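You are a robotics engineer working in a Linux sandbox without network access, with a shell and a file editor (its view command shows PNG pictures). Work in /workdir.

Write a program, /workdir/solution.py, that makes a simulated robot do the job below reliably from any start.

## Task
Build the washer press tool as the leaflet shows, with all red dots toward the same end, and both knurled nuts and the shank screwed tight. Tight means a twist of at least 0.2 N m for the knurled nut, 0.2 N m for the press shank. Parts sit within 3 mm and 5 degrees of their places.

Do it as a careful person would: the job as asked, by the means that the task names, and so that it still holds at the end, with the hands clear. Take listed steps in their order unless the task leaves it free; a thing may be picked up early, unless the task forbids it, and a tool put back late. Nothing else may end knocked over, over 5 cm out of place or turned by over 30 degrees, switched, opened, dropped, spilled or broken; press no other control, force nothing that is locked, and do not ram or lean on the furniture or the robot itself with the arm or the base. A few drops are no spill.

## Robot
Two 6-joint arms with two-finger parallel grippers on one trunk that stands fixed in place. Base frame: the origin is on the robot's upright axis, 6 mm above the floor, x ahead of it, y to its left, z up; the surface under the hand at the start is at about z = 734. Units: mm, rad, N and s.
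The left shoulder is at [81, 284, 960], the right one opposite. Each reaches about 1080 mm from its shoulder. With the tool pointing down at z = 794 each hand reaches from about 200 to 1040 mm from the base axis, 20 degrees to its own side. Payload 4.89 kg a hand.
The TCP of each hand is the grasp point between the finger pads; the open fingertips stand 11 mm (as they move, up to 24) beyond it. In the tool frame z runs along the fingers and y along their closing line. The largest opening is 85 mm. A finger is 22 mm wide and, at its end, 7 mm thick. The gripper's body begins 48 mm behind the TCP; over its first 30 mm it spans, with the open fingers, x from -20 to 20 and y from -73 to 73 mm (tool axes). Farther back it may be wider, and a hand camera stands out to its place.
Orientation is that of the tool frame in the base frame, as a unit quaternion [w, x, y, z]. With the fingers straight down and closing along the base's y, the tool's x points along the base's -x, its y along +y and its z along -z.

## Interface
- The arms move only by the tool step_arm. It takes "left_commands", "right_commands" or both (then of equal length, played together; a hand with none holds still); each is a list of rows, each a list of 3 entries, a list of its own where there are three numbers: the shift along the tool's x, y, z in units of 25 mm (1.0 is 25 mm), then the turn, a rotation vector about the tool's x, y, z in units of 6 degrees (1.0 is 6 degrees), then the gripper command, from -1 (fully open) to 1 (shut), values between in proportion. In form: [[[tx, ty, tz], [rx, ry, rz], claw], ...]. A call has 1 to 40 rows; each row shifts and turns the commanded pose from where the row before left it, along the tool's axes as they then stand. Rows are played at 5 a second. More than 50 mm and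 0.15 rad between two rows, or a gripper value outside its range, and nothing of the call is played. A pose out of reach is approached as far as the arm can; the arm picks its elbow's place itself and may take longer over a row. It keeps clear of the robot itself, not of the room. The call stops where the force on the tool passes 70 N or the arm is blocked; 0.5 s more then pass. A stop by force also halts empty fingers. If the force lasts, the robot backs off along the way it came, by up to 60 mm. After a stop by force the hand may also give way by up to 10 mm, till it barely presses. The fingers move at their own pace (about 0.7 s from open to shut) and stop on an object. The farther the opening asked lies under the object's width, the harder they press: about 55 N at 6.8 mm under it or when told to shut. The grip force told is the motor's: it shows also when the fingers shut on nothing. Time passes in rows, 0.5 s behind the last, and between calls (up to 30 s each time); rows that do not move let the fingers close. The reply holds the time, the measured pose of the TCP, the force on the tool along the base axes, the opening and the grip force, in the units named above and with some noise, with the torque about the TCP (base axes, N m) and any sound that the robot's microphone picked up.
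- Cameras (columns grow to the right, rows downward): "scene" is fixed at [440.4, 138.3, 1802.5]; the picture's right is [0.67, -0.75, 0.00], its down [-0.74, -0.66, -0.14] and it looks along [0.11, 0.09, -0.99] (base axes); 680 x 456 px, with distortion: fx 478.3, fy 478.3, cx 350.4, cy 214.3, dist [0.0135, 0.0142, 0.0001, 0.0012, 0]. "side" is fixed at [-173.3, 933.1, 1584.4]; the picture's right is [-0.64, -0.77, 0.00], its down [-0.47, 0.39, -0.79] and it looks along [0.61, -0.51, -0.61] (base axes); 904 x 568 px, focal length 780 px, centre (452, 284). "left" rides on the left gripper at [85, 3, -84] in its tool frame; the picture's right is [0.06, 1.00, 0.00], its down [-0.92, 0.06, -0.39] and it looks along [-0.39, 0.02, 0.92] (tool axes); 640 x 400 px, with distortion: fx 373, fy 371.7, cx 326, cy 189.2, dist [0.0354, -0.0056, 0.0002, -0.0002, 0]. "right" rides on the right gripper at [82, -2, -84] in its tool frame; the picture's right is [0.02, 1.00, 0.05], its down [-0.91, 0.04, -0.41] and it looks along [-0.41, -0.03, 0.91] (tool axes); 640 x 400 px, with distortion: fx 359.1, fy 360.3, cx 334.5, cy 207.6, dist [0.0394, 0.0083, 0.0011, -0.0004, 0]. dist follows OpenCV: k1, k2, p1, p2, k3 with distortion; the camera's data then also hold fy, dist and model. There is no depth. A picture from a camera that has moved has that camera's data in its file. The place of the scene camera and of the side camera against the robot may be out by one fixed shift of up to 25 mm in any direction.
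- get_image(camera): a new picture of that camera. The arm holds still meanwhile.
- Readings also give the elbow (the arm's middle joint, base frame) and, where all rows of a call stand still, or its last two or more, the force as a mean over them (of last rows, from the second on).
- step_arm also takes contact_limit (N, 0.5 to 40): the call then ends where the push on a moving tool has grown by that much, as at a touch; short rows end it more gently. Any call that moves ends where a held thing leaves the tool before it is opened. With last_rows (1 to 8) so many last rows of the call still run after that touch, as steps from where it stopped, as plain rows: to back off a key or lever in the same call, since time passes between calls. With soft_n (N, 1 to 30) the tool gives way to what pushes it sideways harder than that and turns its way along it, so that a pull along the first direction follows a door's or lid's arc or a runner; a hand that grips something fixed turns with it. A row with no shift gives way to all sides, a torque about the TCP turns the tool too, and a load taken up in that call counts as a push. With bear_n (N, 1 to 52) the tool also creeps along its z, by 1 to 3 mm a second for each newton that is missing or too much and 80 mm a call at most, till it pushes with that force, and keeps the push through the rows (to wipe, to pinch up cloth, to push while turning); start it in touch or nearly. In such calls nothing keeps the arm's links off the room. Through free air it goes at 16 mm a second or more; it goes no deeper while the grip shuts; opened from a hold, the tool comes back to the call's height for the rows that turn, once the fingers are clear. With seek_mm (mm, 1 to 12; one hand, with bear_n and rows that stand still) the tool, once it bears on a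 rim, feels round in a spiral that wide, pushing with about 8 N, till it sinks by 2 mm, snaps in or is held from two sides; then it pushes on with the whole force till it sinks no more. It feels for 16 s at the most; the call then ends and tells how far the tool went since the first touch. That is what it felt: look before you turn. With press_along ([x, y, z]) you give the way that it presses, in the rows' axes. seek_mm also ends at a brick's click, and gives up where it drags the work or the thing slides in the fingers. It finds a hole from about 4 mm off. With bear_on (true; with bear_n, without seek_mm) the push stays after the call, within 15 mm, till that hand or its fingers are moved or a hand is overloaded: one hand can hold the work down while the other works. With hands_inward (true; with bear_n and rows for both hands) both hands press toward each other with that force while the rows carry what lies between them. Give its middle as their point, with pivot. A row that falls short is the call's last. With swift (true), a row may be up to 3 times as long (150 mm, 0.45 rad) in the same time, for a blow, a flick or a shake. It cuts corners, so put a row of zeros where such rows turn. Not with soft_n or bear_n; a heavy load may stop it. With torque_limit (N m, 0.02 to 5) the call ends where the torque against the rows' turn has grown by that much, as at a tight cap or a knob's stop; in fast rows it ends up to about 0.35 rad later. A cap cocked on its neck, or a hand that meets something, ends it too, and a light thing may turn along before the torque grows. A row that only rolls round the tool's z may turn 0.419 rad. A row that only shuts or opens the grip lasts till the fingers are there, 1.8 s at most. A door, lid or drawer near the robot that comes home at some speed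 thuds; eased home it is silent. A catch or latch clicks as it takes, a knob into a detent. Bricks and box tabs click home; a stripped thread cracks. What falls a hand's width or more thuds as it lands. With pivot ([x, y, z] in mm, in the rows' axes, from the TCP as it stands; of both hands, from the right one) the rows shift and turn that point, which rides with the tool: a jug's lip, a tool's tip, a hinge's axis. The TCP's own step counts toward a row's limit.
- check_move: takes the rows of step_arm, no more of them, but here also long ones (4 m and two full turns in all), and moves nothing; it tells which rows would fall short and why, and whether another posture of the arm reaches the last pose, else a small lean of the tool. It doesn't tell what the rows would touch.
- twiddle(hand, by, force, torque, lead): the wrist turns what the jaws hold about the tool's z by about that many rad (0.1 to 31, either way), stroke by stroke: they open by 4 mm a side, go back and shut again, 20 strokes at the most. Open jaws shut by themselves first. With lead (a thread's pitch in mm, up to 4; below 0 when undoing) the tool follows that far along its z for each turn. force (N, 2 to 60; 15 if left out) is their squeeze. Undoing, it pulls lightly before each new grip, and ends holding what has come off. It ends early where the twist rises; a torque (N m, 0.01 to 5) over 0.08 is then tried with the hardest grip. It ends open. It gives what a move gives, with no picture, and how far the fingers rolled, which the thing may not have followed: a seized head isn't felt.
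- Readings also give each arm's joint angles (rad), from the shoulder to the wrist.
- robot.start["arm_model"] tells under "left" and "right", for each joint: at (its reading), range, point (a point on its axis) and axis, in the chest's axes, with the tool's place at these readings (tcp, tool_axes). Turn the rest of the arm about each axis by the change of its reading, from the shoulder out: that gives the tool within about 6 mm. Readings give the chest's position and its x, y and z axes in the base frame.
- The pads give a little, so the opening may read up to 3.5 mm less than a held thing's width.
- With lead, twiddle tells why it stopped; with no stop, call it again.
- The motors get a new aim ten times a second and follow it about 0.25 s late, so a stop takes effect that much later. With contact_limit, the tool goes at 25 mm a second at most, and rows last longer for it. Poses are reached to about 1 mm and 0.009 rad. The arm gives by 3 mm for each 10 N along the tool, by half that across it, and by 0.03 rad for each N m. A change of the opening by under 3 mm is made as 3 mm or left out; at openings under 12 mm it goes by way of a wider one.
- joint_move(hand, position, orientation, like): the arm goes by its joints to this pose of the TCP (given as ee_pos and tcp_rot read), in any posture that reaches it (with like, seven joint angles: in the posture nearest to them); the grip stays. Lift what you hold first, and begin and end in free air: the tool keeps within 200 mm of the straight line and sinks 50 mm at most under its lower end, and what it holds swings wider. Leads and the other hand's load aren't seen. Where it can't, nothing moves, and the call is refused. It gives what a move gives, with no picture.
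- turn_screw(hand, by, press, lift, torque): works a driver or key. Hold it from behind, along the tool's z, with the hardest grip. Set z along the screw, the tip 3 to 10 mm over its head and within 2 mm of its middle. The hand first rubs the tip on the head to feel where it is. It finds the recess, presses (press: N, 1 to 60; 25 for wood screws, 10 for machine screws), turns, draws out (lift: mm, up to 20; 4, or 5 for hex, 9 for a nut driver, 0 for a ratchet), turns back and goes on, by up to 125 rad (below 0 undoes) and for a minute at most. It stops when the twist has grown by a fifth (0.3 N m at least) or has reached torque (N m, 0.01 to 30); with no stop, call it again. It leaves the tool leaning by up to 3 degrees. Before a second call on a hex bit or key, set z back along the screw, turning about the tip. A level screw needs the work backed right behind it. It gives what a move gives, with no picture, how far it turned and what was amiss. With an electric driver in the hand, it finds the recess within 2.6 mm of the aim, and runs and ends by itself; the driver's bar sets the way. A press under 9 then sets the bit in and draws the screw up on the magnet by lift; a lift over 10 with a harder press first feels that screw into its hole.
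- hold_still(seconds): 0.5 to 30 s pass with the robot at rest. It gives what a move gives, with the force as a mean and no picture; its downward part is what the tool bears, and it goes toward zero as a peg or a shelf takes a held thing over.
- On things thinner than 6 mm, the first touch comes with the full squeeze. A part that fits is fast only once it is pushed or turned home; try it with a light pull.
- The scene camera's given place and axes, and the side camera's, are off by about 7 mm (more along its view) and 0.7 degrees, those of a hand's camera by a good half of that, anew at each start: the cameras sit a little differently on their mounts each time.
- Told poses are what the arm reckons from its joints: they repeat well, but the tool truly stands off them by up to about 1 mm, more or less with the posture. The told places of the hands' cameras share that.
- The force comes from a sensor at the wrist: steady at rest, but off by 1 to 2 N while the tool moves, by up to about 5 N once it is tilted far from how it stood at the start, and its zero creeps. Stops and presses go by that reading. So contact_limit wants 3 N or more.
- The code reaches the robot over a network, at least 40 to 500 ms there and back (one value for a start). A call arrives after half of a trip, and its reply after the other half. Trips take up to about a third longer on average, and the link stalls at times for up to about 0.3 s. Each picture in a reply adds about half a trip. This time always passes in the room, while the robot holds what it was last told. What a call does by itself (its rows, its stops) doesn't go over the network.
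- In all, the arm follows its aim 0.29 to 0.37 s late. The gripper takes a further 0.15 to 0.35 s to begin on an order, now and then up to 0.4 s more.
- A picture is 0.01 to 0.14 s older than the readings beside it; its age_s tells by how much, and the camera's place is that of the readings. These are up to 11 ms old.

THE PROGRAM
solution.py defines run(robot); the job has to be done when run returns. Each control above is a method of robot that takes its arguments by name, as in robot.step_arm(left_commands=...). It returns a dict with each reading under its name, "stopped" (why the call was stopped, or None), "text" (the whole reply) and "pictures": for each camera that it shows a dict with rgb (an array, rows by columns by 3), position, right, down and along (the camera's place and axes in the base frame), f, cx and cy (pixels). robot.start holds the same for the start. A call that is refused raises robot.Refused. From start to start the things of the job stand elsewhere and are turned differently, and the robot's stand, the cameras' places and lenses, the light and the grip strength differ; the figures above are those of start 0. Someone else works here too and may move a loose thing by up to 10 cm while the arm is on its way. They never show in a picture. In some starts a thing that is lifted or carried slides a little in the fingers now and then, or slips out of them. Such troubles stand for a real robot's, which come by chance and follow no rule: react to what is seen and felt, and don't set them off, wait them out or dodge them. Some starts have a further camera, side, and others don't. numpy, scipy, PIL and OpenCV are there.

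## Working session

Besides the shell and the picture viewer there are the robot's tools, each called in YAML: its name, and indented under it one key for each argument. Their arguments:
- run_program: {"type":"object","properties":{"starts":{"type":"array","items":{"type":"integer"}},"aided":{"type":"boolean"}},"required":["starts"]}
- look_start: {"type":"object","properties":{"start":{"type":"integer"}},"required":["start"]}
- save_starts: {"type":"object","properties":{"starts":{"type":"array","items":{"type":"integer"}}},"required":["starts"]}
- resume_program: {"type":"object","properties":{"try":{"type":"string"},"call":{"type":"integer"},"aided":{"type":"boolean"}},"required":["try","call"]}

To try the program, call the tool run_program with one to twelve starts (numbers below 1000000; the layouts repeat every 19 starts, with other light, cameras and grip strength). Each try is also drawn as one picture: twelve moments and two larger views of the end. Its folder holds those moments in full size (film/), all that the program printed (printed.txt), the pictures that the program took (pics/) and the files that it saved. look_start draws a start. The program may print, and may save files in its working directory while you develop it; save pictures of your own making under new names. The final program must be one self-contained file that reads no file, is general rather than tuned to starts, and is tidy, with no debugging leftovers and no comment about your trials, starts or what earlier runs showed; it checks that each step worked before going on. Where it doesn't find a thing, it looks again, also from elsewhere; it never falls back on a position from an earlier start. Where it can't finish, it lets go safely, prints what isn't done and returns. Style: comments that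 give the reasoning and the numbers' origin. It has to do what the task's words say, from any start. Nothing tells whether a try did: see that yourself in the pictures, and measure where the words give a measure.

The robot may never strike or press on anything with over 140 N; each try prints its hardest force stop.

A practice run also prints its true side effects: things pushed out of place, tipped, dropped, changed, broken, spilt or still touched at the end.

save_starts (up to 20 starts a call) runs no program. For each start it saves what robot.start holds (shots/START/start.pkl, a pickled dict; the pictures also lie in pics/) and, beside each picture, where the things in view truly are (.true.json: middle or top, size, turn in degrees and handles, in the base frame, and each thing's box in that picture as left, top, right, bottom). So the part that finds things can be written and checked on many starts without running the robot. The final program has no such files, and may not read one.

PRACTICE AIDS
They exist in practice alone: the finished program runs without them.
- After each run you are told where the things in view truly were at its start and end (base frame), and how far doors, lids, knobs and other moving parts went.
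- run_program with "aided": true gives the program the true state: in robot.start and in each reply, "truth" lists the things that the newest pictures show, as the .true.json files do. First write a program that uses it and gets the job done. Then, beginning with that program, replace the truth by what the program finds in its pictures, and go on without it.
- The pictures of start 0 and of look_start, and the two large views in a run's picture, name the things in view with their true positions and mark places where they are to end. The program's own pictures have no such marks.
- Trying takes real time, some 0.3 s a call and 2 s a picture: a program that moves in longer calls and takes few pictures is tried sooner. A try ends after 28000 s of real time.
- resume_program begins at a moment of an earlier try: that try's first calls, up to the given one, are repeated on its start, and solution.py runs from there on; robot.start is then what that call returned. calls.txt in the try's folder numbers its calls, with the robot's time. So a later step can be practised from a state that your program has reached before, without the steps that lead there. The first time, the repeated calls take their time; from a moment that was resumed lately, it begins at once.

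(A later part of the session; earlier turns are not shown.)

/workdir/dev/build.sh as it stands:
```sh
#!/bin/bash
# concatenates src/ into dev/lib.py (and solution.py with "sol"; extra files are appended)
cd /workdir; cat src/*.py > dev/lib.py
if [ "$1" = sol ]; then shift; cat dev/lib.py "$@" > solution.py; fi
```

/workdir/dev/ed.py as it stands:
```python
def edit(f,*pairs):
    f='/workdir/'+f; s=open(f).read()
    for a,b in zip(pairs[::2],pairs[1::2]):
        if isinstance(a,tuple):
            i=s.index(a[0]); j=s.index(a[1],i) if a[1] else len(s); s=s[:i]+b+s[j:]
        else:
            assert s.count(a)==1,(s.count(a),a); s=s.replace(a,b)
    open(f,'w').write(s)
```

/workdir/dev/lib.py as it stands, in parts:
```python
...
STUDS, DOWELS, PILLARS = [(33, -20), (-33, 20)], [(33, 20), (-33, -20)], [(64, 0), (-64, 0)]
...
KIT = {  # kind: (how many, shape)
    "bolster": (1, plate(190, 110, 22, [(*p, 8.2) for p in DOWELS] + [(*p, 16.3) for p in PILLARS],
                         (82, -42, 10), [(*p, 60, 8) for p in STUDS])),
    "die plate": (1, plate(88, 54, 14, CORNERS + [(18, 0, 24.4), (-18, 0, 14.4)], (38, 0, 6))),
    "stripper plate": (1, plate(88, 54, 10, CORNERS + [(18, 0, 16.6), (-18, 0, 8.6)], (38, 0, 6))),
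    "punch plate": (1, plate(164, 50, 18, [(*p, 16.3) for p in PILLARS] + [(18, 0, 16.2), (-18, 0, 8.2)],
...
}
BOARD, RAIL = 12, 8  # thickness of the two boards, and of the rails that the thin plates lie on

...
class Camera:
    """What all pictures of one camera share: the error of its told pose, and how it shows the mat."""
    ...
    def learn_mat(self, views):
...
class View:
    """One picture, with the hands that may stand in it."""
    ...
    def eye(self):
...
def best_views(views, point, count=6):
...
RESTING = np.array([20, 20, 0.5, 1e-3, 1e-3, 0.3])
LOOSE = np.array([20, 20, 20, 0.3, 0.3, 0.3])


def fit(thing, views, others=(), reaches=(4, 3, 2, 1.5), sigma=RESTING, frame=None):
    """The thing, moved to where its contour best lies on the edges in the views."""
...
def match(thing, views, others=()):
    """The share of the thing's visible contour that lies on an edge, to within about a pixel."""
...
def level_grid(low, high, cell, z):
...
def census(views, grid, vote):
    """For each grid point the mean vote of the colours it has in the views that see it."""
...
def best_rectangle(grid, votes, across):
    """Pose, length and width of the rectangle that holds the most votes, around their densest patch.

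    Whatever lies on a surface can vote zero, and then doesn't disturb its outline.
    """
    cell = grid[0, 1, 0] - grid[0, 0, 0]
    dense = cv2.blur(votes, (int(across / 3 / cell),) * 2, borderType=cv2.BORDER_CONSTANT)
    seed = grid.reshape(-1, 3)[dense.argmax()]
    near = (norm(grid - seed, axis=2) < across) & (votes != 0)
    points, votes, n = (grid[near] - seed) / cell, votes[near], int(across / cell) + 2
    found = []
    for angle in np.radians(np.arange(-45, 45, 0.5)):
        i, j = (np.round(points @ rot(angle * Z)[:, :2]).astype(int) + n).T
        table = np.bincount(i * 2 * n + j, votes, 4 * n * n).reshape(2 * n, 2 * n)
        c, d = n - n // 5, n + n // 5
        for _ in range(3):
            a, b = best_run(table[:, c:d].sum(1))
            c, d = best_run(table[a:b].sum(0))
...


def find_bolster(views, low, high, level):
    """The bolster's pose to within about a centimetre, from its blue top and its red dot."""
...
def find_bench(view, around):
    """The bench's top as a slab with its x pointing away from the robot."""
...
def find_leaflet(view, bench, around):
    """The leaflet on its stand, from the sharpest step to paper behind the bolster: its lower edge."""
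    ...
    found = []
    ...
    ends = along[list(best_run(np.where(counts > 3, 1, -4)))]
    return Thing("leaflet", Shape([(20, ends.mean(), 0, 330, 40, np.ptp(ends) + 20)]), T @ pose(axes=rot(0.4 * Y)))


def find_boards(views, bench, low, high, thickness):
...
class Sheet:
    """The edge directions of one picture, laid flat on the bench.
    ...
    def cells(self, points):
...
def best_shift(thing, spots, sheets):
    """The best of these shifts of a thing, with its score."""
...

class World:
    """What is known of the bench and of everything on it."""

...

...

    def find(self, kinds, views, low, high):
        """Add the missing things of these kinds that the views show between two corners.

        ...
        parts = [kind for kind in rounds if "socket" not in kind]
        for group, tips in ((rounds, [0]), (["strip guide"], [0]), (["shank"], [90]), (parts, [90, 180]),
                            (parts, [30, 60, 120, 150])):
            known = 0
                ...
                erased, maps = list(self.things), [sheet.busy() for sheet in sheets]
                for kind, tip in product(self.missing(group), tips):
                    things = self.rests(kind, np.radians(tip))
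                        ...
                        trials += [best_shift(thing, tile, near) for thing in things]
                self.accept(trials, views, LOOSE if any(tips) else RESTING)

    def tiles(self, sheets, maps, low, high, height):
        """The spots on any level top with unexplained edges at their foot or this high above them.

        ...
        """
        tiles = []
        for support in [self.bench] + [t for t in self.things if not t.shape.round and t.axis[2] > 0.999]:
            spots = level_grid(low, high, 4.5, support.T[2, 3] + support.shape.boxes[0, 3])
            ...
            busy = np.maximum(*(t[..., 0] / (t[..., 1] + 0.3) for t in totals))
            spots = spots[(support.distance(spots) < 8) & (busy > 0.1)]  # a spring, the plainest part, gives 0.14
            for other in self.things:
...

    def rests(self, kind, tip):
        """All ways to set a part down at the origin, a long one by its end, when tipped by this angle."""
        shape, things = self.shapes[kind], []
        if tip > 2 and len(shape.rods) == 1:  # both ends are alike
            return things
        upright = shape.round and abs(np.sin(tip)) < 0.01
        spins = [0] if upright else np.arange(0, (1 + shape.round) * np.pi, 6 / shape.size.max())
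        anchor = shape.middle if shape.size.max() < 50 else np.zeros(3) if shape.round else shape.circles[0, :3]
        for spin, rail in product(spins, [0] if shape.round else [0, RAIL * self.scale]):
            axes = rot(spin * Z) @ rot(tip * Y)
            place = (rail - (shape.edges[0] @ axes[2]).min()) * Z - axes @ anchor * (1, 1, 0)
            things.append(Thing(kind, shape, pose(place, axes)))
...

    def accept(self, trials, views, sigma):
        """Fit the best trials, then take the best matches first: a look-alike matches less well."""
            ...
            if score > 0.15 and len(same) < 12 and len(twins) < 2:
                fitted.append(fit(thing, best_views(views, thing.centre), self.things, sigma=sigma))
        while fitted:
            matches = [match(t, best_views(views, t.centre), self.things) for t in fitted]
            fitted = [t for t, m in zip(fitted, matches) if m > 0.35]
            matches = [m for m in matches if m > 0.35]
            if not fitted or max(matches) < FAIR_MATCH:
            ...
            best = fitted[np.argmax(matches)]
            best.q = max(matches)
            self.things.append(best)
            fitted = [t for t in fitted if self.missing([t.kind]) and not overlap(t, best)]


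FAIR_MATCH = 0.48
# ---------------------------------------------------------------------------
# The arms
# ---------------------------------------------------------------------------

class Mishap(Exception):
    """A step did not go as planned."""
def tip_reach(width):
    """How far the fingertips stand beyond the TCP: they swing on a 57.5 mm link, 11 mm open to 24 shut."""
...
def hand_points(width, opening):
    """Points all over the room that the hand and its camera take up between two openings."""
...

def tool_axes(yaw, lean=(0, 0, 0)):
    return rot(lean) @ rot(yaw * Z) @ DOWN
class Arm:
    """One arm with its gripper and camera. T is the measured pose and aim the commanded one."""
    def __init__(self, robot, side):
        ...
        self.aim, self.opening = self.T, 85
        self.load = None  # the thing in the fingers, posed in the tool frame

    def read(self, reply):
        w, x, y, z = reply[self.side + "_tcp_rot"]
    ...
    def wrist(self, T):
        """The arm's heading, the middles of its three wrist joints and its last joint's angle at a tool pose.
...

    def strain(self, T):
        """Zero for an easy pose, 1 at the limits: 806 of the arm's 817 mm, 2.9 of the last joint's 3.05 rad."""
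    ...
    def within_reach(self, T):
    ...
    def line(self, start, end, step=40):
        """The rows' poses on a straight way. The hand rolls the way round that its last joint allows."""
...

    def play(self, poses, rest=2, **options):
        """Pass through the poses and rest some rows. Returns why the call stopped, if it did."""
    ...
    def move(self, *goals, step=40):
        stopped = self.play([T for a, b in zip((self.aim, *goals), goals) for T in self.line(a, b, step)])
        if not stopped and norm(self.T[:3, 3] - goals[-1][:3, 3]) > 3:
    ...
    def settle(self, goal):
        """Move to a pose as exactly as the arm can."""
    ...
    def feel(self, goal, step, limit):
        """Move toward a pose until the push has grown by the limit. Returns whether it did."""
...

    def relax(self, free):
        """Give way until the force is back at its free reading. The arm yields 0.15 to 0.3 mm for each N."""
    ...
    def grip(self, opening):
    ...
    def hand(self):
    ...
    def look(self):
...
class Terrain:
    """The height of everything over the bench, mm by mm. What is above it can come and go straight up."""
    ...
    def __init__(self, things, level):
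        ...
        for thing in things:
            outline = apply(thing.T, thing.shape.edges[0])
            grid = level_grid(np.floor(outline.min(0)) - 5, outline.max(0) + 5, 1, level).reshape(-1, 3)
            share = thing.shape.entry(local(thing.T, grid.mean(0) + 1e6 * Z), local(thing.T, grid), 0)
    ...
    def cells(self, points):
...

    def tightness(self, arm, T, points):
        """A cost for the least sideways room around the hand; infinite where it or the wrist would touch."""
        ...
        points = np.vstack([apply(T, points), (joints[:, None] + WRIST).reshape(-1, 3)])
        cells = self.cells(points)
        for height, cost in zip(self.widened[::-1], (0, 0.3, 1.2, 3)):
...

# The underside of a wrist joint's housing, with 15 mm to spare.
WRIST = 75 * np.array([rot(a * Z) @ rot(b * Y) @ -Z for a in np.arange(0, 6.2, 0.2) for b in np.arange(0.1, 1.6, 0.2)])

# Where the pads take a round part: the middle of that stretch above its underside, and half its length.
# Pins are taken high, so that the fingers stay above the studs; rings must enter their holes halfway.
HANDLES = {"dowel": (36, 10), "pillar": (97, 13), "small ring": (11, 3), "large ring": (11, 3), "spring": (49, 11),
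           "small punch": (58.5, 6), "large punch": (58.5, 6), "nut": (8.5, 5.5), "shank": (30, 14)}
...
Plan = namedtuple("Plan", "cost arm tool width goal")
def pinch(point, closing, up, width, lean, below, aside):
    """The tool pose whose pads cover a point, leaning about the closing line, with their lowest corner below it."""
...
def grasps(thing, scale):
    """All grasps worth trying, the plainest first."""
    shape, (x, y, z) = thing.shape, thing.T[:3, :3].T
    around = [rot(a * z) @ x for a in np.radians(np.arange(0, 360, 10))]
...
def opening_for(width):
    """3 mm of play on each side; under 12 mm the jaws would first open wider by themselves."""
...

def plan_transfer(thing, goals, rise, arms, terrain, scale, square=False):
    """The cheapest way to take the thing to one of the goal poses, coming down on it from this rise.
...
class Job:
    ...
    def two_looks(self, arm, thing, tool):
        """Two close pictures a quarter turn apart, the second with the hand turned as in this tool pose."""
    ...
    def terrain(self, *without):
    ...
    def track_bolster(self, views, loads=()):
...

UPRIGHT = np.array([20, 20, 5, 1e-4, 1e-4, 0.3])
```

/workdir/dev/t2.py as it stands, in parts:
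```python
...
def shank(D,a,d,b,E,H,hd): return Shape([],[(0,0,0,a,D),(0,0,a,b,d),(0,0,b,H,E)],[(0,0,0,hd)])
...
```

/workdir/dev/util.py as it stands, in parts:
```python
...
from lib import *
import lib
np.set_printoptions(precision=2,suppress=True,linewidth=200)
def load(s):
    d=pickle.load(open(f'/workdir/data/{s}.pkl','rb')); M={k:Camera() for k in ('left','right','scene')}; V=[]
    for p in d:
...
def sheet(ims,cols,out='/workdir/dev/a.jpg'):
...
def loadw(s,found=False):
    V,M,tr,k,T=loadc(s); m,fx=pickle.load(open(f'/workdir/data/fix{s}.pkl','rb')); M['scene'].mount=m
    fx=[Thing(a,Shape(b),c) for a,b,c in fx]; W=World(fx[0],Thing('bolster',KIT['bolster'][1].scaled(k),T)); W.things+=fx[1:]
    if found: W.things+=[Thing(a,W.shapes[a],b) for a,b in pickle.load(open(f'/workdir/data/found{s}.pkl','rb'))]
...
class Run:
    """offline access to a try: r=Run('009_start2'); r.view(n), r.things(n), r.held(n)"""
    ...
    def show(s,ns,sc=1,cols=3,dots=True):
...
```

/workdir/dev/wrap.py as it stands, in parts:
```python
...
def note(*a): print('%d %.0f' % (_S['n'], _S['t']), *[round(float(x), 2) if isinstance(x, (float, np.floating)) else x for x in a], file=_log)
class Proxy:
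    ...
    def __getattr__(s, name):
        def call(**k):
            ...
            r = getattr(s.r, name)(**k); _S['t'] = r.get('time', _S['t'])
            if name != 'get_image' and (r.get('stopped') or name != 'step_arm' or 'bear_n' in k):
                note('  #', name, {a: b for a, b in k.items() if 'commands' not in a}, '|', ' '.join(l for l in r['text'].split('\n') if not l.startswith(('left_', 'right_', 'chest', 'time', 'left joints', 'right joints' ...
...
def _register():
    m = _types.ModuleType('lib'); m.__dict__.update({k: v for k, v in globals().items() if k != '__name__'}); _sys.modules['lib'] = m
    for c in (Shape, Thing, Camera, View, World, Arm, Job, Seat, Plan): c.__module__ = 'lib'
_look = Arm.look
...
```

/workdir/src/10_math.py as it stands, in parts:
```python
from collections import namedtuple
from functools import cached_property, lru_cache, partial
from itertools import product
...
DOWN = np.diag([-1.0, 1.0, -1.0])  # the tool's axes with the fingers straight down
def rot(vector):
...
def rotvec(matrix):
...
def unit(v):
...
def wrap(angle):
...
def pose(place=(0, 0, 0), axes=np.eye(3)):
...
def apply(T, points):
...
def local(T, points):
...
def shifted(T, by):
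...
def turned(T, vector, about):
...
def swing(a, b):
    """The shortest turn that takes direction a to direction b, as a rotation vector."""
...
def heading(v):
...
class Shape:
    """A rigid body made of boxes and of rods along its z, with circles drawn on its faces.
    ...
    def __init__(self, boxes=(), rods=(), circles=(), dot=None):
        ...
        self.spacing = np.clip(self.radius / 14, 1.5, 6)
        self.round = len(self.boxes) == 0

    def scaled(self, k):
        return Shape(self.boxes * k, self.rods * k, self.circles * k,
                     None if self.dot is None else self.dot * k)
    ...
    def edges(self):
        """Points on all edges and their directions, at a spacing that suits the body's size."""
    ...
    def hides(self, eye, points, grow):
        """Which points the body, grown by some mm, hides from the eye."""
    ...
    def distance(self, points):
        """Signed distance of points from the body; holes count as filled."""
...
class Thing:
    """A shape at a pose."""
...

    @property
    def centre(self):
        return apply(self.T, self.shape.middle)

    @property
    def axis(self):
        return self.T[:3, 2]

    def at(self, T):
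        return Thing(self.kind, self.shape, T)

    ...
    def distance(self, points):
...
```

```bash
cd /workdir && sed -n '58,90p' runs/010_start10/log.txt | cut -c1-230; cat > dev/t9.py <<'E'
from util import *
r=Run('010_start10'); r.show([173,175,189,191,208,230],1,3)
E
cd dev && OMP_NUM_THREADS=1 timeout 100 python3 t9.py
```

```text
173 347 load [-0.46 -0.55  1.03] [-0.03 -0.03 -0.02] 0.79
175 351 load [-0.19  0.06  0.01] [-0.02 -0.11 -0.19] 0.73
175 351 load [-0.94  0.13  0.91] [ 0.02 -0.7  -0.15] 0.79
175 351 bolster [-0.25 -1.24 -0.73] 0.16 0.76
178 355 above [-0.15 -0.44 40.74] [ 0.12 -0.02  0.03] [0. 0. 0.] [ 0.11 -0.05  0.  ]
179 358   # step_arm {'contact_limit': 5} | stopped in row 9 (left hand): CONTACT
179 358 touch [-0.15 -0.44 36.54] [ 0.12 -0.02  0.03] [-0.4  0.1  1. ] [ 0.05 -0.12  0.01]
180 375   # step_arm {'bear_n': 10, 'seek_mm': 3} | the left tool went since the first touch: [-0.3, 2.6, -0.9]
180 375 sought [-2.19 -1.72 35.34] [ 0.69  0.05 -1.46] [7.4 4.4 6.5] [-0.1  -0.24  0.06]
184 380 entered [-2.13 -1.75 35.54] [ 0.06 -0.12 -0.64] [ 1.   1.  -0.5] [-0.06  0.04  0.  ]
185 382   # step_arm {'contact_limit': 13} | stopped in row 4 (left hand): CONTACT
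185 382 end [-2.15 -1.35 35.14] [ 0.41 -0.44 -0.89] [ 0.7  0.2 -0.1] [0.04 0.03 0.01]
185 382 relaxed [-2.15 -1.35 35.14] [ 0.41 -0.44 -0.89] [ 0.7  0.2 -0.1] [0.04 0.03 0.01]
191 393 bolster [0.21 2.38 0.46] -1.09 0.61
191 393 SEATED die plate [-0.39  0.24 -0.6 ] [1.02 1.24 0.73] 0.17
191 393 saved 2 cpu 36.12
197 410 pick large ring right 1.34 [-0.18  0.26 -0.23] [ 0. -0.  0.] 0.71
204 423 gripped -0.34 [0.3 0.1 0.4] [ 0.19 -0.3  31.34]
206 425 load [-0.35  0.43 -0.  ] [-0.06 -0.15 -0.  ] 0.61
206 425 load [ 0.03  0.38 -0.53] [-0.04 -0.28  0.  ] 0.62
208 428 load [ 0.01  0.23 -0.  ] [ 0.01 -0.09  0.  ] 0.65
208 428 load [ 0.03  0.22 -0.04] [ 0.02 -0.2   0.  ] 0.65
208 428 bolster [0.04 1.06 0.51] -0.23 0.68
211 432 above [-0.04  0.46 16.76] [-0.16 -0.02 -0.34] [0. 0. 0.] [-0.04 -0.01  0.  ]
212 435 entered [0.05 0.52 7.56] [-0.16 -0.02 -0.34] [0.  0.2 0.6] [-0.07 -0.01 -0.01]
213 438 end [0.08 0.4  5.66] [-0.13 -0.13 -0.34] [-2.  -1.4  8.7] [ 0.   -0.02 -0.03]
216 442 relaxed [0.15 0.35 5.76] [-0.16 -0.02 -0.34] [ 0.3 -0.4  0.9] [ 0.02  0.   -0.01]
221 452   # step_arm {'contact_limit': 4} | stopped in row 13 (right hand): CONTACT
221 452 press touch [-0.06  0.38 -0.6 ] [-0.1  0.9  1.1]
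222 454   # step_arm {'bear_n': 15} | 
222 454 press [ 0.04  0.38 -0.8 ] [-3.5 -1.1 14.4]
223 456   # step_arm {'bear_n': 30} | 
223 456 press [ 0.04  0.38 -0.9 ] [-7.9 -3.1 29.3]
```

View /workdir/dev/a.jpg

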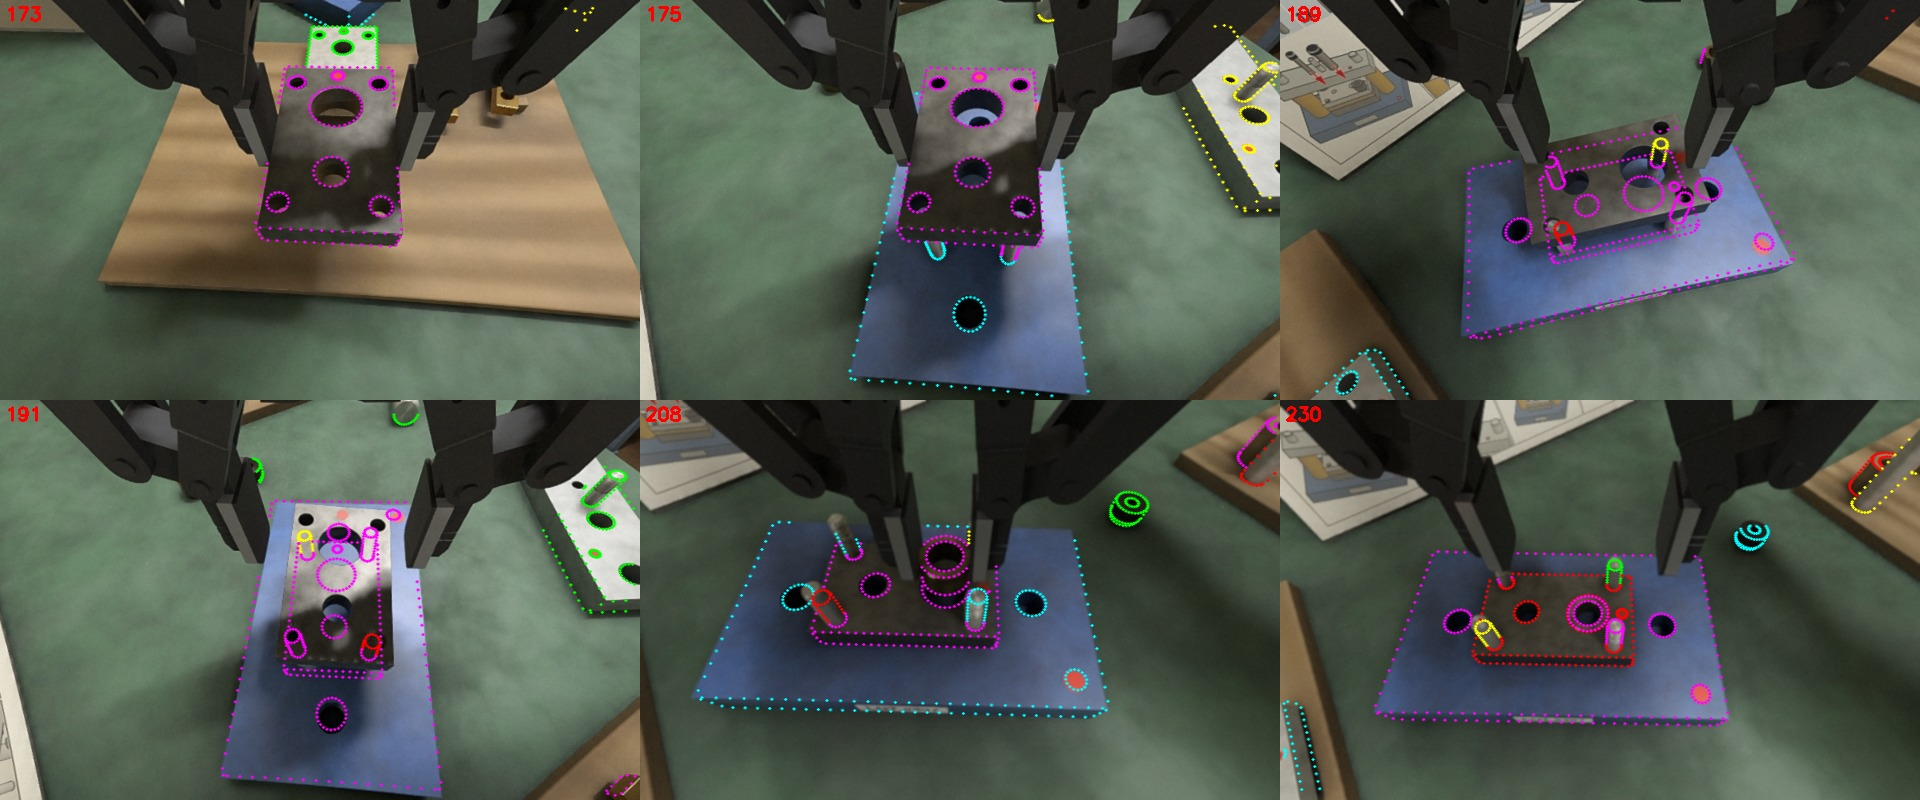

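```bash
cd /workdir && sed -n '5,56p' runs/010_start2/log.txt | grep -v -E "load|  # step_arm \{'(bear_n': ..\}|cont)" | cut -c1-200; ls runs; for d in runs/009*; do echo $d; grep -v -E "load" $d/log.txt | head -50 | cut -c1-200; done
```

```text
94 181 pick dowel right 0.01 [-0.53 -0.31  0.36] [-0.  0.  0.] 0.58
99 190 gripped 0.15 [ 0.5 -0.2  0.1] [ 0.06 -0.03 51.05]
103 196 bolster [-0.34 -0.14 -0.33] 0.05 0.77
106 200 above [-0.31  0.36 16.15] [-0.14  0.03  0.02] [0. 0. 0.] [0.01 0.01 0.01]
107 203 touch [ 0.1  -0.15 10.35] [-0.25  0.04  0.02] [ 0.7 -0.4  0.5] [ 0.03  0.08 -0.01]
107 203 entered [ 0.1  -0.15 10.35] [-0.25  0.04  0.02] [ 0.7 -0.4  0.5] [ 0.03  0.08 -0.01]
108 205 end [ 0.   -0.13  7.45] [-0.25  0.04  0.02] [-0.1 -0.2  0.4] [-0.01  0.07  0.01]
108 205 relaxed [ 0.   -0.13  7.45] [-0.25  0.04  0.02] [-0.1 -0.2  0.4] [-0.01  0.07  0.01]
113 214 press touch [0.37 0.32 6.73] [ 0.1 -0.2  0.9]
114 216 press [1.47 0.62 6.43] [-0.3 -0.6 14.7]
115 218 press [1.77 0.82 3.43] [-4.3 -3.1 30.1]
116 220 press [1.57 0.82 2.43] [-11.5  -4.2  48.6]
122 230 bolster [-0.06  0.02  0.12] -0.02 0.78
122 230 SEATED dowel [0.05 0.24 3.01] [0.33 1.15 0.01] 0.56
122 230 saved 0 cpu 37.48
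128 248 pick dowel left 0.01 [0.41 0.41 1.39] [-0. -0. -0.] 0.54
133 258 gripped -0.35 [-0.1  0.1  0.5] [-0.2  -0.17 51.74]
137 264 bolster [1.08 0.86 0.88] 0.1 0.78
140 268 above [ 0.05 -0.93 16.26] [-0.01  0.09  0.01] [0. 0. 0.] [-0.09 -0.12  0.  ]
141 270 touch [-0.12  0.03 11.06] [-0.01  0.09  0.01] [0.4 0.1 0.6] [-0.07 -0.05 -0.01]
142 288   # step_arm {'bear_n': 10, 'seek_mm': 3} | the left tool went since the first touch: [-0.1, 0.0, -5.0]
142 288 sought [-0.14 -0.58  4.87] [-0.52 -0.17 -0.8 ] [ 3.  -4.9  6.2] [-0.21 -0.16 -0.05]
146 293 entered [-0.11 -0.64  4.86] [-0.21 -0.07 -0.8 ] [ 1.3 -0.4  0.1] [-0.16 -0.03 -0.01]
147 294 end [-0.13 -0.71  4.86] [-0.16  0.04 -0.8 ] [ 1.  -0.4  0.4] [-0.1  -0.02 -0.02]
147 294 relaxed [-0.13 -0.71  4.86] [-0.16  0.04 -0.8 ] [ 1.  -0.4  0.4] [-0.1  -0.02 -0.02]
152 304 press touch [ 0.1  -0.02  5.53] [1.  0.2 1.6]
153 306 press [ 0.7  -0.52  5.13] [-0.5 -0.3 13.7]
154 308 press [ 0.7  -0.82  2.83] [-4.2  2.  29. ]
155 310 press [ 0.1  -0.32 -0.77] [-10.3   5.3  49.4]
161 320 bolster [-0.17 -0.38  0.2 ] 0.22 0.74
161 320 SEATED dowel [-0.08  0.14 -0.  ] [1.01 0.48 0.01] 0.56
161 320 saved 1 cpu 37.93
002_start0
003_start0
004_start0
004_start1
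005_start0
005_start16
005_start9
006_start1
006_start10
006_start11
006_start12
006_start2
006_start3
006_start4
006_start5
006_start6
006_start7
006_start8
006_start9
007_start13
007_start14
007_start15
007_start17
007_start18
008_start1
008_start15
008_start2
009_start2
010_start10
010_start2
runs/009_start2
85 133 missing ['large punch', 'dowel socket', 'large socket']
85 133 saved s cpu 119.08
90 175 pick dowel right 0.01 [ 0.54 -1.03  1.32] [0. 0. 0.] 0.62
97 187 gripped 0.05 [ 0.1 -0.3  0.2] [-0.42 -0.18 51.49]
101 193 bolster [-1.31 -0.56  2.  ] 0.03 0.78
102 195 above [ 0.13 -0.15 16.27] [-0.31  0.12  0.05] [0. 0. 0.] [0.   0.03 0.01]
104 198   # step_arm {'contact_limit': 6} | right joints allow a turn about the tool's z of: [2.967, -2.967] stopped in row 3 (right hand): the force on the tool changed by as much as was asked; the c
104 198 touch [ 0.59 -0.15  8.47] [ 0.14  0.07 -0.07] [ 1.4 -0.5 -3.6] [0.05 0.02 0.01]
105 216   # step_arm {'bear_n': 10, 'seek_mm': 3} | right joints allow a turn about the tool's z of: [2.967, -2.967] the right tool went since the first touch: [-0.5, -1.1, -5.0]
105 216 sought [-0.35  0.18  3.38] [0.95 0.09 0.05] [-1.6  2.3  9. ] [ 0.12  0.1  -0.04]
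106 218   # step_arm {'bear_n': 30} | right joints allow a turn about the tool's z of: [2.967, -2.967]
106 218 end [  1.17   0.18 -11.81] [ 0.41 -0.65 -0.88] [-4.6 -1.1 23.6] [0.   0.04 0.02]
108 223 Traceback (most recent call last):
  File "solution.py", line 1335, in run
    try: script(job)
         ~~~~~~^^^^^
  File "solution.py", line 1341, in script
    for n,seat in enumerate(SEATS[:9]): job.mount(seat); save(job,n)
                                        ~~~~~~~~~^^^^^^
  File "solution.py", line 1296, in mount
    self.insert(plan, seat)
    ~~~~~~~~~~~^^^^^^^^^^^^
  File "solution.py", line 1278, in insert
    arm.move(shifted(arm.aim, 35 * Z), step=10)
    ~~~~~~~~^^^^^^^^^^^^^^^^^^^^^^^^^^^^^^^^^^^
  File "solution.py", line 919, in move
    raise Mishap(f"the {self.side} hand did not arrive: {stopped}")
<run_path>.Mishap: the right hand did not arrive: None

108 223 saved end cpu 119.56
```

```bash
cd /workdir && cat > dev/x.py <<'E'
RESUME='/workdir/runs/010_start10/state_1.pkl'
def script(job):
    arm=job.arms[1]
    for n,thing in enumerate(list(job.built.values())[::-1]):
        top = apply(thing.T, thing.shape.size[2] * Z)
        tool = pose(top - arm.T[:3, 2] * tip_reach(0), arm.T[:3, :3])
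        arm.move(shifted(tool, 25 * Z)); arm.grip(0)
        free = arm.force
        st=lambda tag: note(tag, (arm.T - tool)[:3, 3], np.degrees(rotvec(arm.T@inv(tool))), arm.force - free, arm.torque)
        arm.feel(shifted(tool, -5 * Z), 2, 4); st('touch')
        if n==0:
            for f in (30,50,50,52):
                try: arm.play([], 8, bear_n=f, soft_n=1); st('soft %d'%f)
                except Exception as e: note('refused',e)
        else:
            for dz in (8,5,0,0,3,0,0,3,0,0):
                push=arm.force-free
                arm.play([shifted(arm.aim, push*(.2,.2,0)-dz*Z*a) for a in (.5,1)], 2, pivot=[0,0,0]); st('pos')
        arm.aim=arm.aim; arm.play([shifted(arm.aim,a*Z) for a in (10,20,30,40)],2,pivot=[0,0,0]); st('up'); note(arm.aim[:3,3]-arm.T[:3,3]); arm.aim=arm.T
        arm.opening=60
        views = job.two_looks(arm, thing, arm.T); job.track_bolster(views)
        others = [t for t in job.world.things if t is not thing]
        seen = fit(thing, views, others, (6, 4, 3, 2, 1.5), LOOSE); E = inv(thing.T) @ seen.T
        note("SEATED", E[:3, 3], np.degrees(rotvec(E)), match(seen, views, others))
E
dev/build.sh sol dev/wrap.py dev/x.py; grep saved runs/010_start10/log.txt | head -3; sed -n 158,163p runs/010_start10/calls.txt | cut -c1-150
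cat > dev/t9.py <<'E'
from util import *
for s in range(19):
    M2,k,T=pickle.load(open(f'/workdir/data/cal{s}.pkl','rb'))
    A=[Arm(FakeRobot,h) for h in ('left','right')]
    print(s,T[:3,3].round(),round(np.degrees(heading(T[:3,0]))),[[int(norm((apply(T,(*p,0))-a.base)[:2])) for p in [(0,0)]+STUDS] for a in A])
E
cd dev; python3 t9.py
```

```text
89 142 saved s cpu 34.69
128 259 saved 0 cpu 35.26
160 318 saved 1 cpu 35.69
158 314.4 s get_image
159 318.4 s step_arm
160 318.4 s get_image
161 324.2 s step_arm
162 325.5 s step_arm
163 330.9 s step_arm
0 [647. 178. 733.] -94 [[634, 627, 644], [837, 799, 876]]
1 [802.  -0. 744.] -72 [[852, 864, 842], [853, 827, 879]]
2 [737. -49. 741.] -77 [[823, 835, 813], [772, 744, 800]]
3 [691.  71. 731.] -87 [[720, 721, 721], [799, 764, 835]]
4 [740.  64. 731.] -57 [[767, 786, 748], [834, 813, 856]]
5 [754. -32. 743.] -83 [[828, 834, 823], [795, 764, 826]]
6 [ 694. -106.  740.] -77 [[823, 838, 810], [708, 681, 735]]
7 [774. 107. 744.] -90 [[779, 774, 785], [887, 852, 923]]
8 [885.  30. 746.] -85 [[912, 912, 913], [939, 908, 971]]
9 [ 733. -195.  747.] -142 [[911, 886, 936], [709, 672, 747]]
10 [731. -60. 744.] -120 [[824, 808, 841], [761, 723, 800]]
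11 [662. -76. 750.] -106 [[780, 776, 786], [693, 656, 731]]
12 [711. 147. 737.] -70 [[705, 714, 699], [863, 833, 894]]
13 [772.  30. 737.] -93 [[811, 808, 816], [842, 807, 878]]
14 [755. 135. 731.] -81 [[751, 752, 752], [889, 856, 923]]
15 [716. -28. 735.] -89 [[794, 797, 792], [764, 730, 798]]
16 [857.  21. 735.] -83 [[891, 893, 890], [911, 880, 942]]
17 [858. -46. 745.] -65 [[923, 940, 909], [881, 862, 902]]
18 [824.  23. 738.] -68 [[861, 874, 849], [883, 859, 908]]
```

resume_program:
  try: "010_start10"
  call: 160

```text
start 10: the program ran to its end; ended at 377 s after 30 calls; force stops 0; side effects: none; picture: runs/011_start10/film.png
truly, at the start (base frame, mm): press tool bolster middle [731.0, -59.0, 774.0], turned -120.0 degrees; die plate middle [717.0, 225.0, 770.0], turned -84.0 degrees; stripper plate middle [727.0, 118.0, 769.0], turned -84.0 degrees; punch plate middle [531.0, -50.0, 765.0], turned 65.0 degrees; backing plate middle [576.0, 336.0, 752.0], turned -108.0 degrees; locating dowel middle [511.0, -327.0, 778.0], turned 63.0 degrees; small die ring middle [479.0, -532.0, 752.0], turned 117.0 degrees; strip guide middle [657.0, 116.0, 768.0], turned -84.0 degrees; guide pillar middle [709.0, -311.0, 808.0], turned 130.0 degrees; urethane spring middle [645.0, -545.0, 773.0], turned -8.0 degrees; small punch middle [640.0, -479.0, 786.0], turned 111.0 degrees; locating dowel middle [502.0, -389.0, 778.0], turned 10.0 degrees; large die ring middle [780.0, -228.0, 752.0], turned -83.0 degrees; strip guide middle [612.0, 104.0, 768.0], turned 84.0 degrees; guide pillar middle [720.0, -387.0, 808.0], turned -14.0 degrees; urethane spring middle [666.0, -376.0, 785.0], turned -9.0 degrees
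truly, at the end (base frame, mm): press tool bolster middle [731.0, -60.0, 774.0], turned -120.0 degrees; die plate middle [717.0, 225.0, 770.0], turned -84.0 degrees; stripper plate middle [727.0, 118.0, 769.0], turned -84.0 degrees; punch plate middle [531.0, -50.0, 765.0], turned 65.0 degrees; backing plate middle [576.0, 336.0, 752.0], turned -108.0 degrees; locating dowel middle [730.0, -23.0, 776.0], turned 92.0 degrees; small die ring middle [479.0, -532.0, 752.0], turned 117.0 degrees; strip guide middle [657.0, 116.0, 768.0], turned -84.0 degrees; guide pillar middle [709.0, -311.0, 808.0], turned 130.0 degrees; urethane spring middle [645.0, -545.0, 773.0], turned -8.0 degrees; small punch middle [640.0, -479.0, 786.0], turned 111.0 degrees; locating dowel middle [732.0, -96.0, 776.0], turned 40.0 degrees; large die ring middle [780.0, -228.0, 752.0], turned -83.0 degrees; strip guide middle [612.0, 104.0, 768.0], turned 84.0 degrees; guide pillar middle [720.0, -387.0, 808.0], turned -14.0 degrees; urethane spring middle [666.0, -376.0, 785.0], turned -9.0 degrees
```

```bash
cd /workdir; cut -c1-260 runs/011_start10/log.txt
```

```text
163 325   # step_arm {'contact_limit': 4} | stopped in row 13 (right hand): CONTACT
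163 325 touch [-0.33 -1.07  6.1 ] [-0.13  0.09 -0.  ] [0.7 0.3 0.3] [-0.02  0.04  0.  ]
164 328   # step_arm {'bear_n': 30, 'soft_n': 1} | 
164 328 soft 30 [0.77 1.53 5.1 ] [ 0.34 -0.64  0.  ] [ 0.1  2.4 29.6] [ 0.01  0.07 -0.03]
165 330   # step_arm {'bear_n': 50, 'soft_n': 1} | 
165 330 soft 50 [ 0.67  0.93 -0.8 ] [ 0.45 -0.62  0.  ] [ 0.6 -0.7 45.7] [ 0.08  0.07 -0.02]
166 332   # step_arm {'bear_n': 50, 'soft_n': 1} | 
166 332 soft 50 [ 0.67  0.43 -0.8 ] [ 0.77 -0.45 -0.  ] [ 0.2 -0.7 50.8] [ 0.11 -0.02  0.01]
167 335   # step_arm {'bear_n': 52, 'soft_n': 1} | 
167 335 soft 52 [ 0.37 -0.07 -0.7 ] [ 1.09 -0.28 -0.  ] [ 0.4  0.1 51.1] [ 0.1   0.   -0.02]
168 337 up [-3.03 -2.17 11.4 ] [ 0.62  1.15 -0.  ] [ 0.6  0.4 -0.2] [-0.06  0.05 -0.03]
168 337 [ 3.4  2.1 27.9]
172 345 bolster [0.1  0.13 0.2 ] -0.01 0.7
172 345 SEATED [-0.05 -0.09  0.35] [-0.78 -0.9  -0.01] 0.55
175 352   # step_arm {'contact_limit': 4} | stopped in row 14 (right hand): CONTACT
175 352 touch [-0.67  0.12  3.29] [ 0.  0. -0.] [ 0.2 -0.2  1.2] [-0.01 -0.02 -0.01]
176 354 pos [-0.57  0.12  3.09] [ 0.02 -0.11  0.  ] [-4.  -1.7 16.6] [-0.08  0.01 -0.03]
177 355 pos [-0.57 -0.08  2.99] [ 0.08 -0.45  0.  ] [-5.5 -1.2 25.8] [-0.08  0.04 -0.06]
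178 357 pos [-0.77  0.02  2.89] [-0.02 -0.58  0.  ] [-3.7 -1.2 25.8] [-0.12  0.   -0.05]
179 358 pos [-1.17 -0.38  2.29] [ 0.13 -0.79  0.  ] [-0.2 -1.1 24.5] [-0.12 -0.06 -0.01]
180 360 pos [-1.37 -0.28  0.49] [ 0.  -0.7  0. ] [-3.9 -1.8 27.1] [-0.07 -0.02 -0.03]
181 361 pos [-1.77 -0.48 -0.31] [ 0.13 -0.79  0.  ] [-0.5 -0.8 24.2] [-0.11 -0.11 -0.02]
182 363 pos [-1.77 -0.58 -0.41] [ 0.13 -0.79  0.  ] [-0.2 -0.6 24.6] [-0.14 -0.07 -0.01]
183 364 pos [-2.07 -0.48 -0.71] [ 0.25 -0.77  0.11] [-2.4  0.  28.8] [-0.04  0.02 -0.02]
184 366 pos [-2.17 -0.38 -0.71] [ 0.15 -0.9   0.  ] [-0.5 -0.7 28.5] [-0.09 -0.06 -0.01]
185 367 pos [-2.17 -0.48 -0.71] [ 0.15 -0.9   0.  ] [-0.6 -0.7 28.4] [-0.08 -0.06 -0.01]
186 369 up [-4.37 -1.28 23.99] [ 0.  0. -0.] [ 0.3 -0.2 -0.5] [-0.01 -0.01 -0.03]
186 369 [-0.44 -0.46  0.3 ]
190 377 bolster [ 0.03 -0.08 -0.18] -0.03 0.7
190 377 SEATED [-0.12 -0.02 -0.42] [ 0.13 -0.21 -0.  ] 0.55
190 377 saved end cpu 0.56
```

```bash
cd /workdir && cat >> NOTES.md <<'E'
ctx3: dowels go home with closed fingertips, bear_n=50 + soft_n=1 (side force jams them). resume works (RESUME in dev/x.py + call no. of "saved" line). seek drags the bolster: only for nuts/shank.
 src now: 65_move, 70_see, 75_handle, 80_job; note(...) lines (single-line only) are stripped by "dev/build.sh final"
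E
rm src/70_job.py
cat > src/65_move.py <<'E'
# ---------------------------------------------------------------------------
# Moving about
# ---------------------------------------------------------------------------

class Mover:
    """Both arms over one bench. One works while the other waits out of its way."""

    def __init__(self, robot):
        self.robot = robot
        self.arms = [Arm(robot, side) for side in ("left", "right")]
        self.world = None

    def nearest_arm(self, spot):
        return min(self.arms, key=lambda arm: norm(arm.base - spot))

    def park(self, arm):
        """Beside its shoulder and high up, a hand is clear of the other arm and of the scene camera's view."""
        parking = pose((330, 620 * arm.sign, 1050), tool_axes(0.6 * arm.sign))
        if norm((arm.T - parking)[:3, 3]) > 20:
            self.carry(arm, parking)

    def travel(self, arm, goal):
        for other in self.arms:
            if other is not arm:
                self.park(other)
        self.carry(arm, goal)

    def carry(self, arm, goal):
        """Up, across above all that stands near the way, and down; round the leaflet if need be."""
        if self.world is None:
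            return arm.move(goal)
        points = hand_points(round(arm.width), round(arm.opening))[::5]
        if arm.load:
            points = np.vstack([points, arm.load.outline])
        way = [arm.aim] + arm.line(arm.aim, goal)
        height = self.world.top_near([T[:3, 3] for T in way], 200) + 20 - min((points @ T[2, :3]).min() for T in way)
        enough = min(15, *(self.leaflet_gap(arm, T, points) - 1 for T in (arm.aim, goal)))
        for up, back in ((0, 0), (70, 0), (70, 100), (70, 200)):
            first, last = (arm.within_reach(shifted(T, max(0, height + up - T[2, 3]) * Z)) for T in (arm.aim, goal))
            route = [first, *(shifted(T, -np.clip(T[0, 3] - 450, 0, back) * X) for T in (first, last)), last]
            if all(self.leaflet_gap(arm, T, points) > enough for T in arm.path(route)):
                break
        arm.move(*route, goal)

    def leaflet_gap(self, arm, T, points):
        return min((leaflet.distance(arm.body(T, points)).min() for leaflet in self.world.of_kind("leaflet")), default=np.inf)

    def look_at(self, arm, spot, yaw, height):
        """A picture of a spot, with the TCP this high over the bench and the tool leaning if reach demands it."""
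        outward = np.cross(unit((spot - arm.base) * (1, 1, 0)), Z)
        for lean in np.arange(0, 0.9, 0.05):
            axes = tool_axes(yaw, lean * outward)
            T = pose(spot + axes[:, 2] * (self.world.level + height - spot[2]) / axes[2, 2], axes)
            if arm.strain(T) < 0.9 and self.leaflet_gap(arm, T, hand_points(85, 85)[::10]) > 15:
                break
        else:
            return self.look_at(arm, spot + 40 * unit((600, 0, spot[2]) - spot), 0.8 * yaw, height)
        if not arm.load and arm.opening < 60:
            self.carry(arm, arm.within_reach(shifted(arm.aim, max(0, T[2, 3] - arm.T[2, 3]) * Z)))
            arm.opening = 60
        self.travel(arm, T)
        return arm.look()

    def two_looks(self, arm, spot, tool):
        """Two close pictures nearly a quarter turn apart, the second with the hand turned as in this tool pose."""
        facing = arm.wrist(pose(spot, DOWN))[0]
        roll = np.clip(wrap(heading(-tool[:3, 0]) - facing), -2.5, 2.5)
        height = max(self.world.top_near([spot], 130) - self.world.level, 45) + 45
        return [self.look_at(arm, spot, facing + r, height) for r in (roll - np.copysign(1.3, roll), roll)]


E
cat > src/70_see.py <<'E'
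# ---------------------------------------------------------------------------
# Keeping track of where things are
# ---------------------------------------------------------------------------

ROUGH_LEVEL = 740  # the bench's stated height; only a first guess, which the cameras then correct
SURVEY_HEIGHT = 205  # from here a picture covers 30 by 50 cm, and a dowel is still 8 pixels wide


class Scout(Mover):
    def survey(self):
        """Calibrate the cameras on the bolster, then find the bench, the leaflet and all parts."""
        for _ in range(3):
            for arm in self.arms:
                self.park(arm)
            scene = View(self.robot.get_image(camera="scene")["pictures"]["scene"], Camera())
            rough = self.spot_bolster([scene]) or self.spot_bolster(self.overview())
            left, right = [rough and self.calibrate(arm, rough.centre) for arm in self.arms]
            if left and right and norm(left.centre - right.centre) < 6:
                break
        else:
            raise Mishap("the bolster was not found")
        # The scene camera's mount: whatever takes the bolster that it sees onto the measured one.
        seen = fit(right.at(pose(rough.T[:3, 3], right.T[:3, :3])), [scene], (), (6, 5, 4, 3, 2, 2),
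                   np.array([30, 30, 30, 1e-3, 1e-3, 0.02]))
        scene.camera.mount = inv(scene.told) @ right.T @ inv(seen.T) @ scene.told
        bench = find_bench(scene, right.T[:3, 3])
        self.world = World(bench, right, find_leaflet(scene, bench, right.T[:3, 3]))
        self.sweep()

    def overview(self):
        """Pictures of the bench's middle from well above the leaflet."""
        arm, views = self.arms[0], []
        for y in (300, 50, -200):
            arm.move(pose((480, y, ROUGH_LEVEL + 380), tool_axes(0, -0.2 * Y)))
            views.append(arm.look())
        return views

    @staticmethod
    def spot_bolster(views):
        views[0].camera.learn_mat(views)
        return find_bolster(views, (250, -800), (1200, 800), ROUGH_LEVEL)

    def calibrate(self, arm, spot):
        """The bolster as this arm's camera measures it from all sides, unless the pictures disagree."""
        views, facing = [], rot(arm.wrist(pose(spot, DOWN))[0] * Z)
        arm.camera = Camera()
        for height, yaw, *lean in ((250, 0, 0, 0), (150, 1.2, 0, 0), (140, 2.4, 0, 0), (170, 1.2, 0.4, -0.2),
                                   (170, 0, 0, -0.45), (170, -1.2, -0.4, -0.2), (140, -2.4, 0, 0), (250, -1.2, 0, 0),
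                                   (130, 0, 0, 0)):
            axes = facing @ tool_axes(yaw, (*lean, 0))
            self.travel(arm, arm.within_reach(pose(spot + axes[:, 2] * height / axes[2, 2], axes)))
            views.append(arm.look())
        arm.camera.learn_mat(views)
        bolster = find_bolster(views, spot - 200, spot + 200, ROUGH_LEVEL)
        if bolster and calibrate(bolster, views, (20, 16, 12, 8, 6, 4, 3, 3, 2, 2, 1.5)) > 0.7:
            # The scene camera errs by up to 25 mm, 7 mm and 0.7 degrees; any more, and the bolster has been moved.
            return bolster if norm((bolster.centre - spot)[:2]) < 65 else None
        return None

    def sweep(self):
        """Look over all of the bench within reach, and find everything loose on it anew."""
        world, views = self.world, []
        bench = world.bench
        front = local(bench.T, world.bolster.T[:3, 3]) * Y - bench.shape.size[0] / 2 * X
        for arm in self.arms[::-1]:
            for n, aside in enumerate((70, 210, 350, 490)):
                for depth in (40, 175, 310)[::1 - 2 * (n % 2)]:
                    spot = apply(bench.T, front + (depth, arm.sign * aside, 0))
                    views.append(self.look_at(arm, spot, heading(bench.T[:3, 0]), SURVEY_HEIGHT))
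        if not world.track_bolster(best_views(views, world.bolster.centre)):
            self.regain_bolster(self.nearest_arm(world.bolster.centre))
        world.start_over(views)
        note("sweep: missing", world.missing(KIT))

    def look_around(self, arm, spot):
        """Pictures that cover where a thing can be after a move of 10 cm, or after a fall."""
        spot = np.r_[spot[:2], self.world.level]
        facing = arm.wrist(pose(spot, DOWN))[0]
        height = SURVEY_HEIGHT + (arm.load.outline[:, 2].max() if arm.load else 0)
        return [self.look_at(arm, spot + rot(facing * Z) @ (x, y, 0), facing + roll, height)
                for x, y, roll in ((-80, -80, 0), (80, -80, 0), (0, -40, 1.3), (0, 40, -1.3), (80, 80, 0), (-80, 80, 0))]

    def regain_bolster(self, arm):
        views = self.look_around(arm, self.world.bolster.centre)
        if not self.world.track_bolster(views, self.world.moved_bolster(views)):
            raise Mishap("the bolster is no longer in sight")

    def search_near(self, spot):
        world, views = self.world, self.look_around(self.nearest_arm(spot), spot)
        if world.bolster.distance(spot) < 150:
            world.track_bolster(views)
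        for thing in world.loose():
            if norm((thing.centre - spot)[:2]) < 150:
                world.update(thing, best_views(views, thing.centre))
        world.find(PARTS, views, spot - 230, spot + 230)
        world.lost.clear()
        note("searched near", spot, "missing", world.missing(PARTS))

    def search(self, kind):
        """The loose parts of a kind. If none is known: look closely at all that is unexplained, then at the whole bench."""
        world = self.world
        if world.lost:
            self.search_near(world.lost[0])
        for again in (False, True):
            if again and not world.loose(kind):
                self.sweep()
            while world.doubts and not world.loose(kind):
                spot = world.doubts.pop(0)
                arm = self.nearest_arm(spot)
                views = [view for yaw in (-2, 2) for view in self.two_looks(arm, spot, pose(axes=tool_axes(yaw)))]
                world.find([kind], views, spot - 50, spot + 50, close=True)
                note("close look", spot, world.missing(PARTS))
        if not world.loose(kind):
            raise Mishap(f"no {kind} is in sight")
        return world.loose(kind)


E
cat > src/75_handle.py <<'E'
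# ---------------------------------------------------------------------------
# Taking things and putting them down
# ---------------------------------------------------------------------------

# Between flat pads a thing can only slide along the tool's x and z, and turn about its y. One picture
# tells depth poorly, so z stays as it was measured before the grasp unless the thing has clearly slid.
GRIPPED = np.array([2, 2, 0.05, 0.01, 0.02, 0.01])
SLIDING = np.array([5, 1, 5, 0.01, 0.1, 0.01])


class Handler(Scout):
    def __init__(self, robot):
        super().__init__(robot)
        self.tried = []  # the grasps that were tried for the present step; others go first

    def planner(self, *without, arms=None):
        things = [t for t in self.world.things if t not in without]
        return Planner(arms or self.arms, Terrain(things, self.world.level), self.world.scale, self.tried)

    def take(self, things, plan_for):
        """Take the thing with the best plan, after measuring it closely. Returns the plan, if there is one."""
        world = self.world
        plans = [(plan_for(self.planner(thing), thing), thing) for thing in things]
        plan, thing = min((p for p in plans if p[0]), key=lambda p: p[0].cost, default=(None, None))
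        if plan is None:
            return None
        arm = plan.arm
        if not world.update(thing, self.two_looks(arm, thing.centre, plan.tool)):
            raise Mishap(f"the {thing.kind} is no longer where it was")
        plan = plan_for(self.planner(thing, arms=[arm]), thing)
        if plan is None:
            return None
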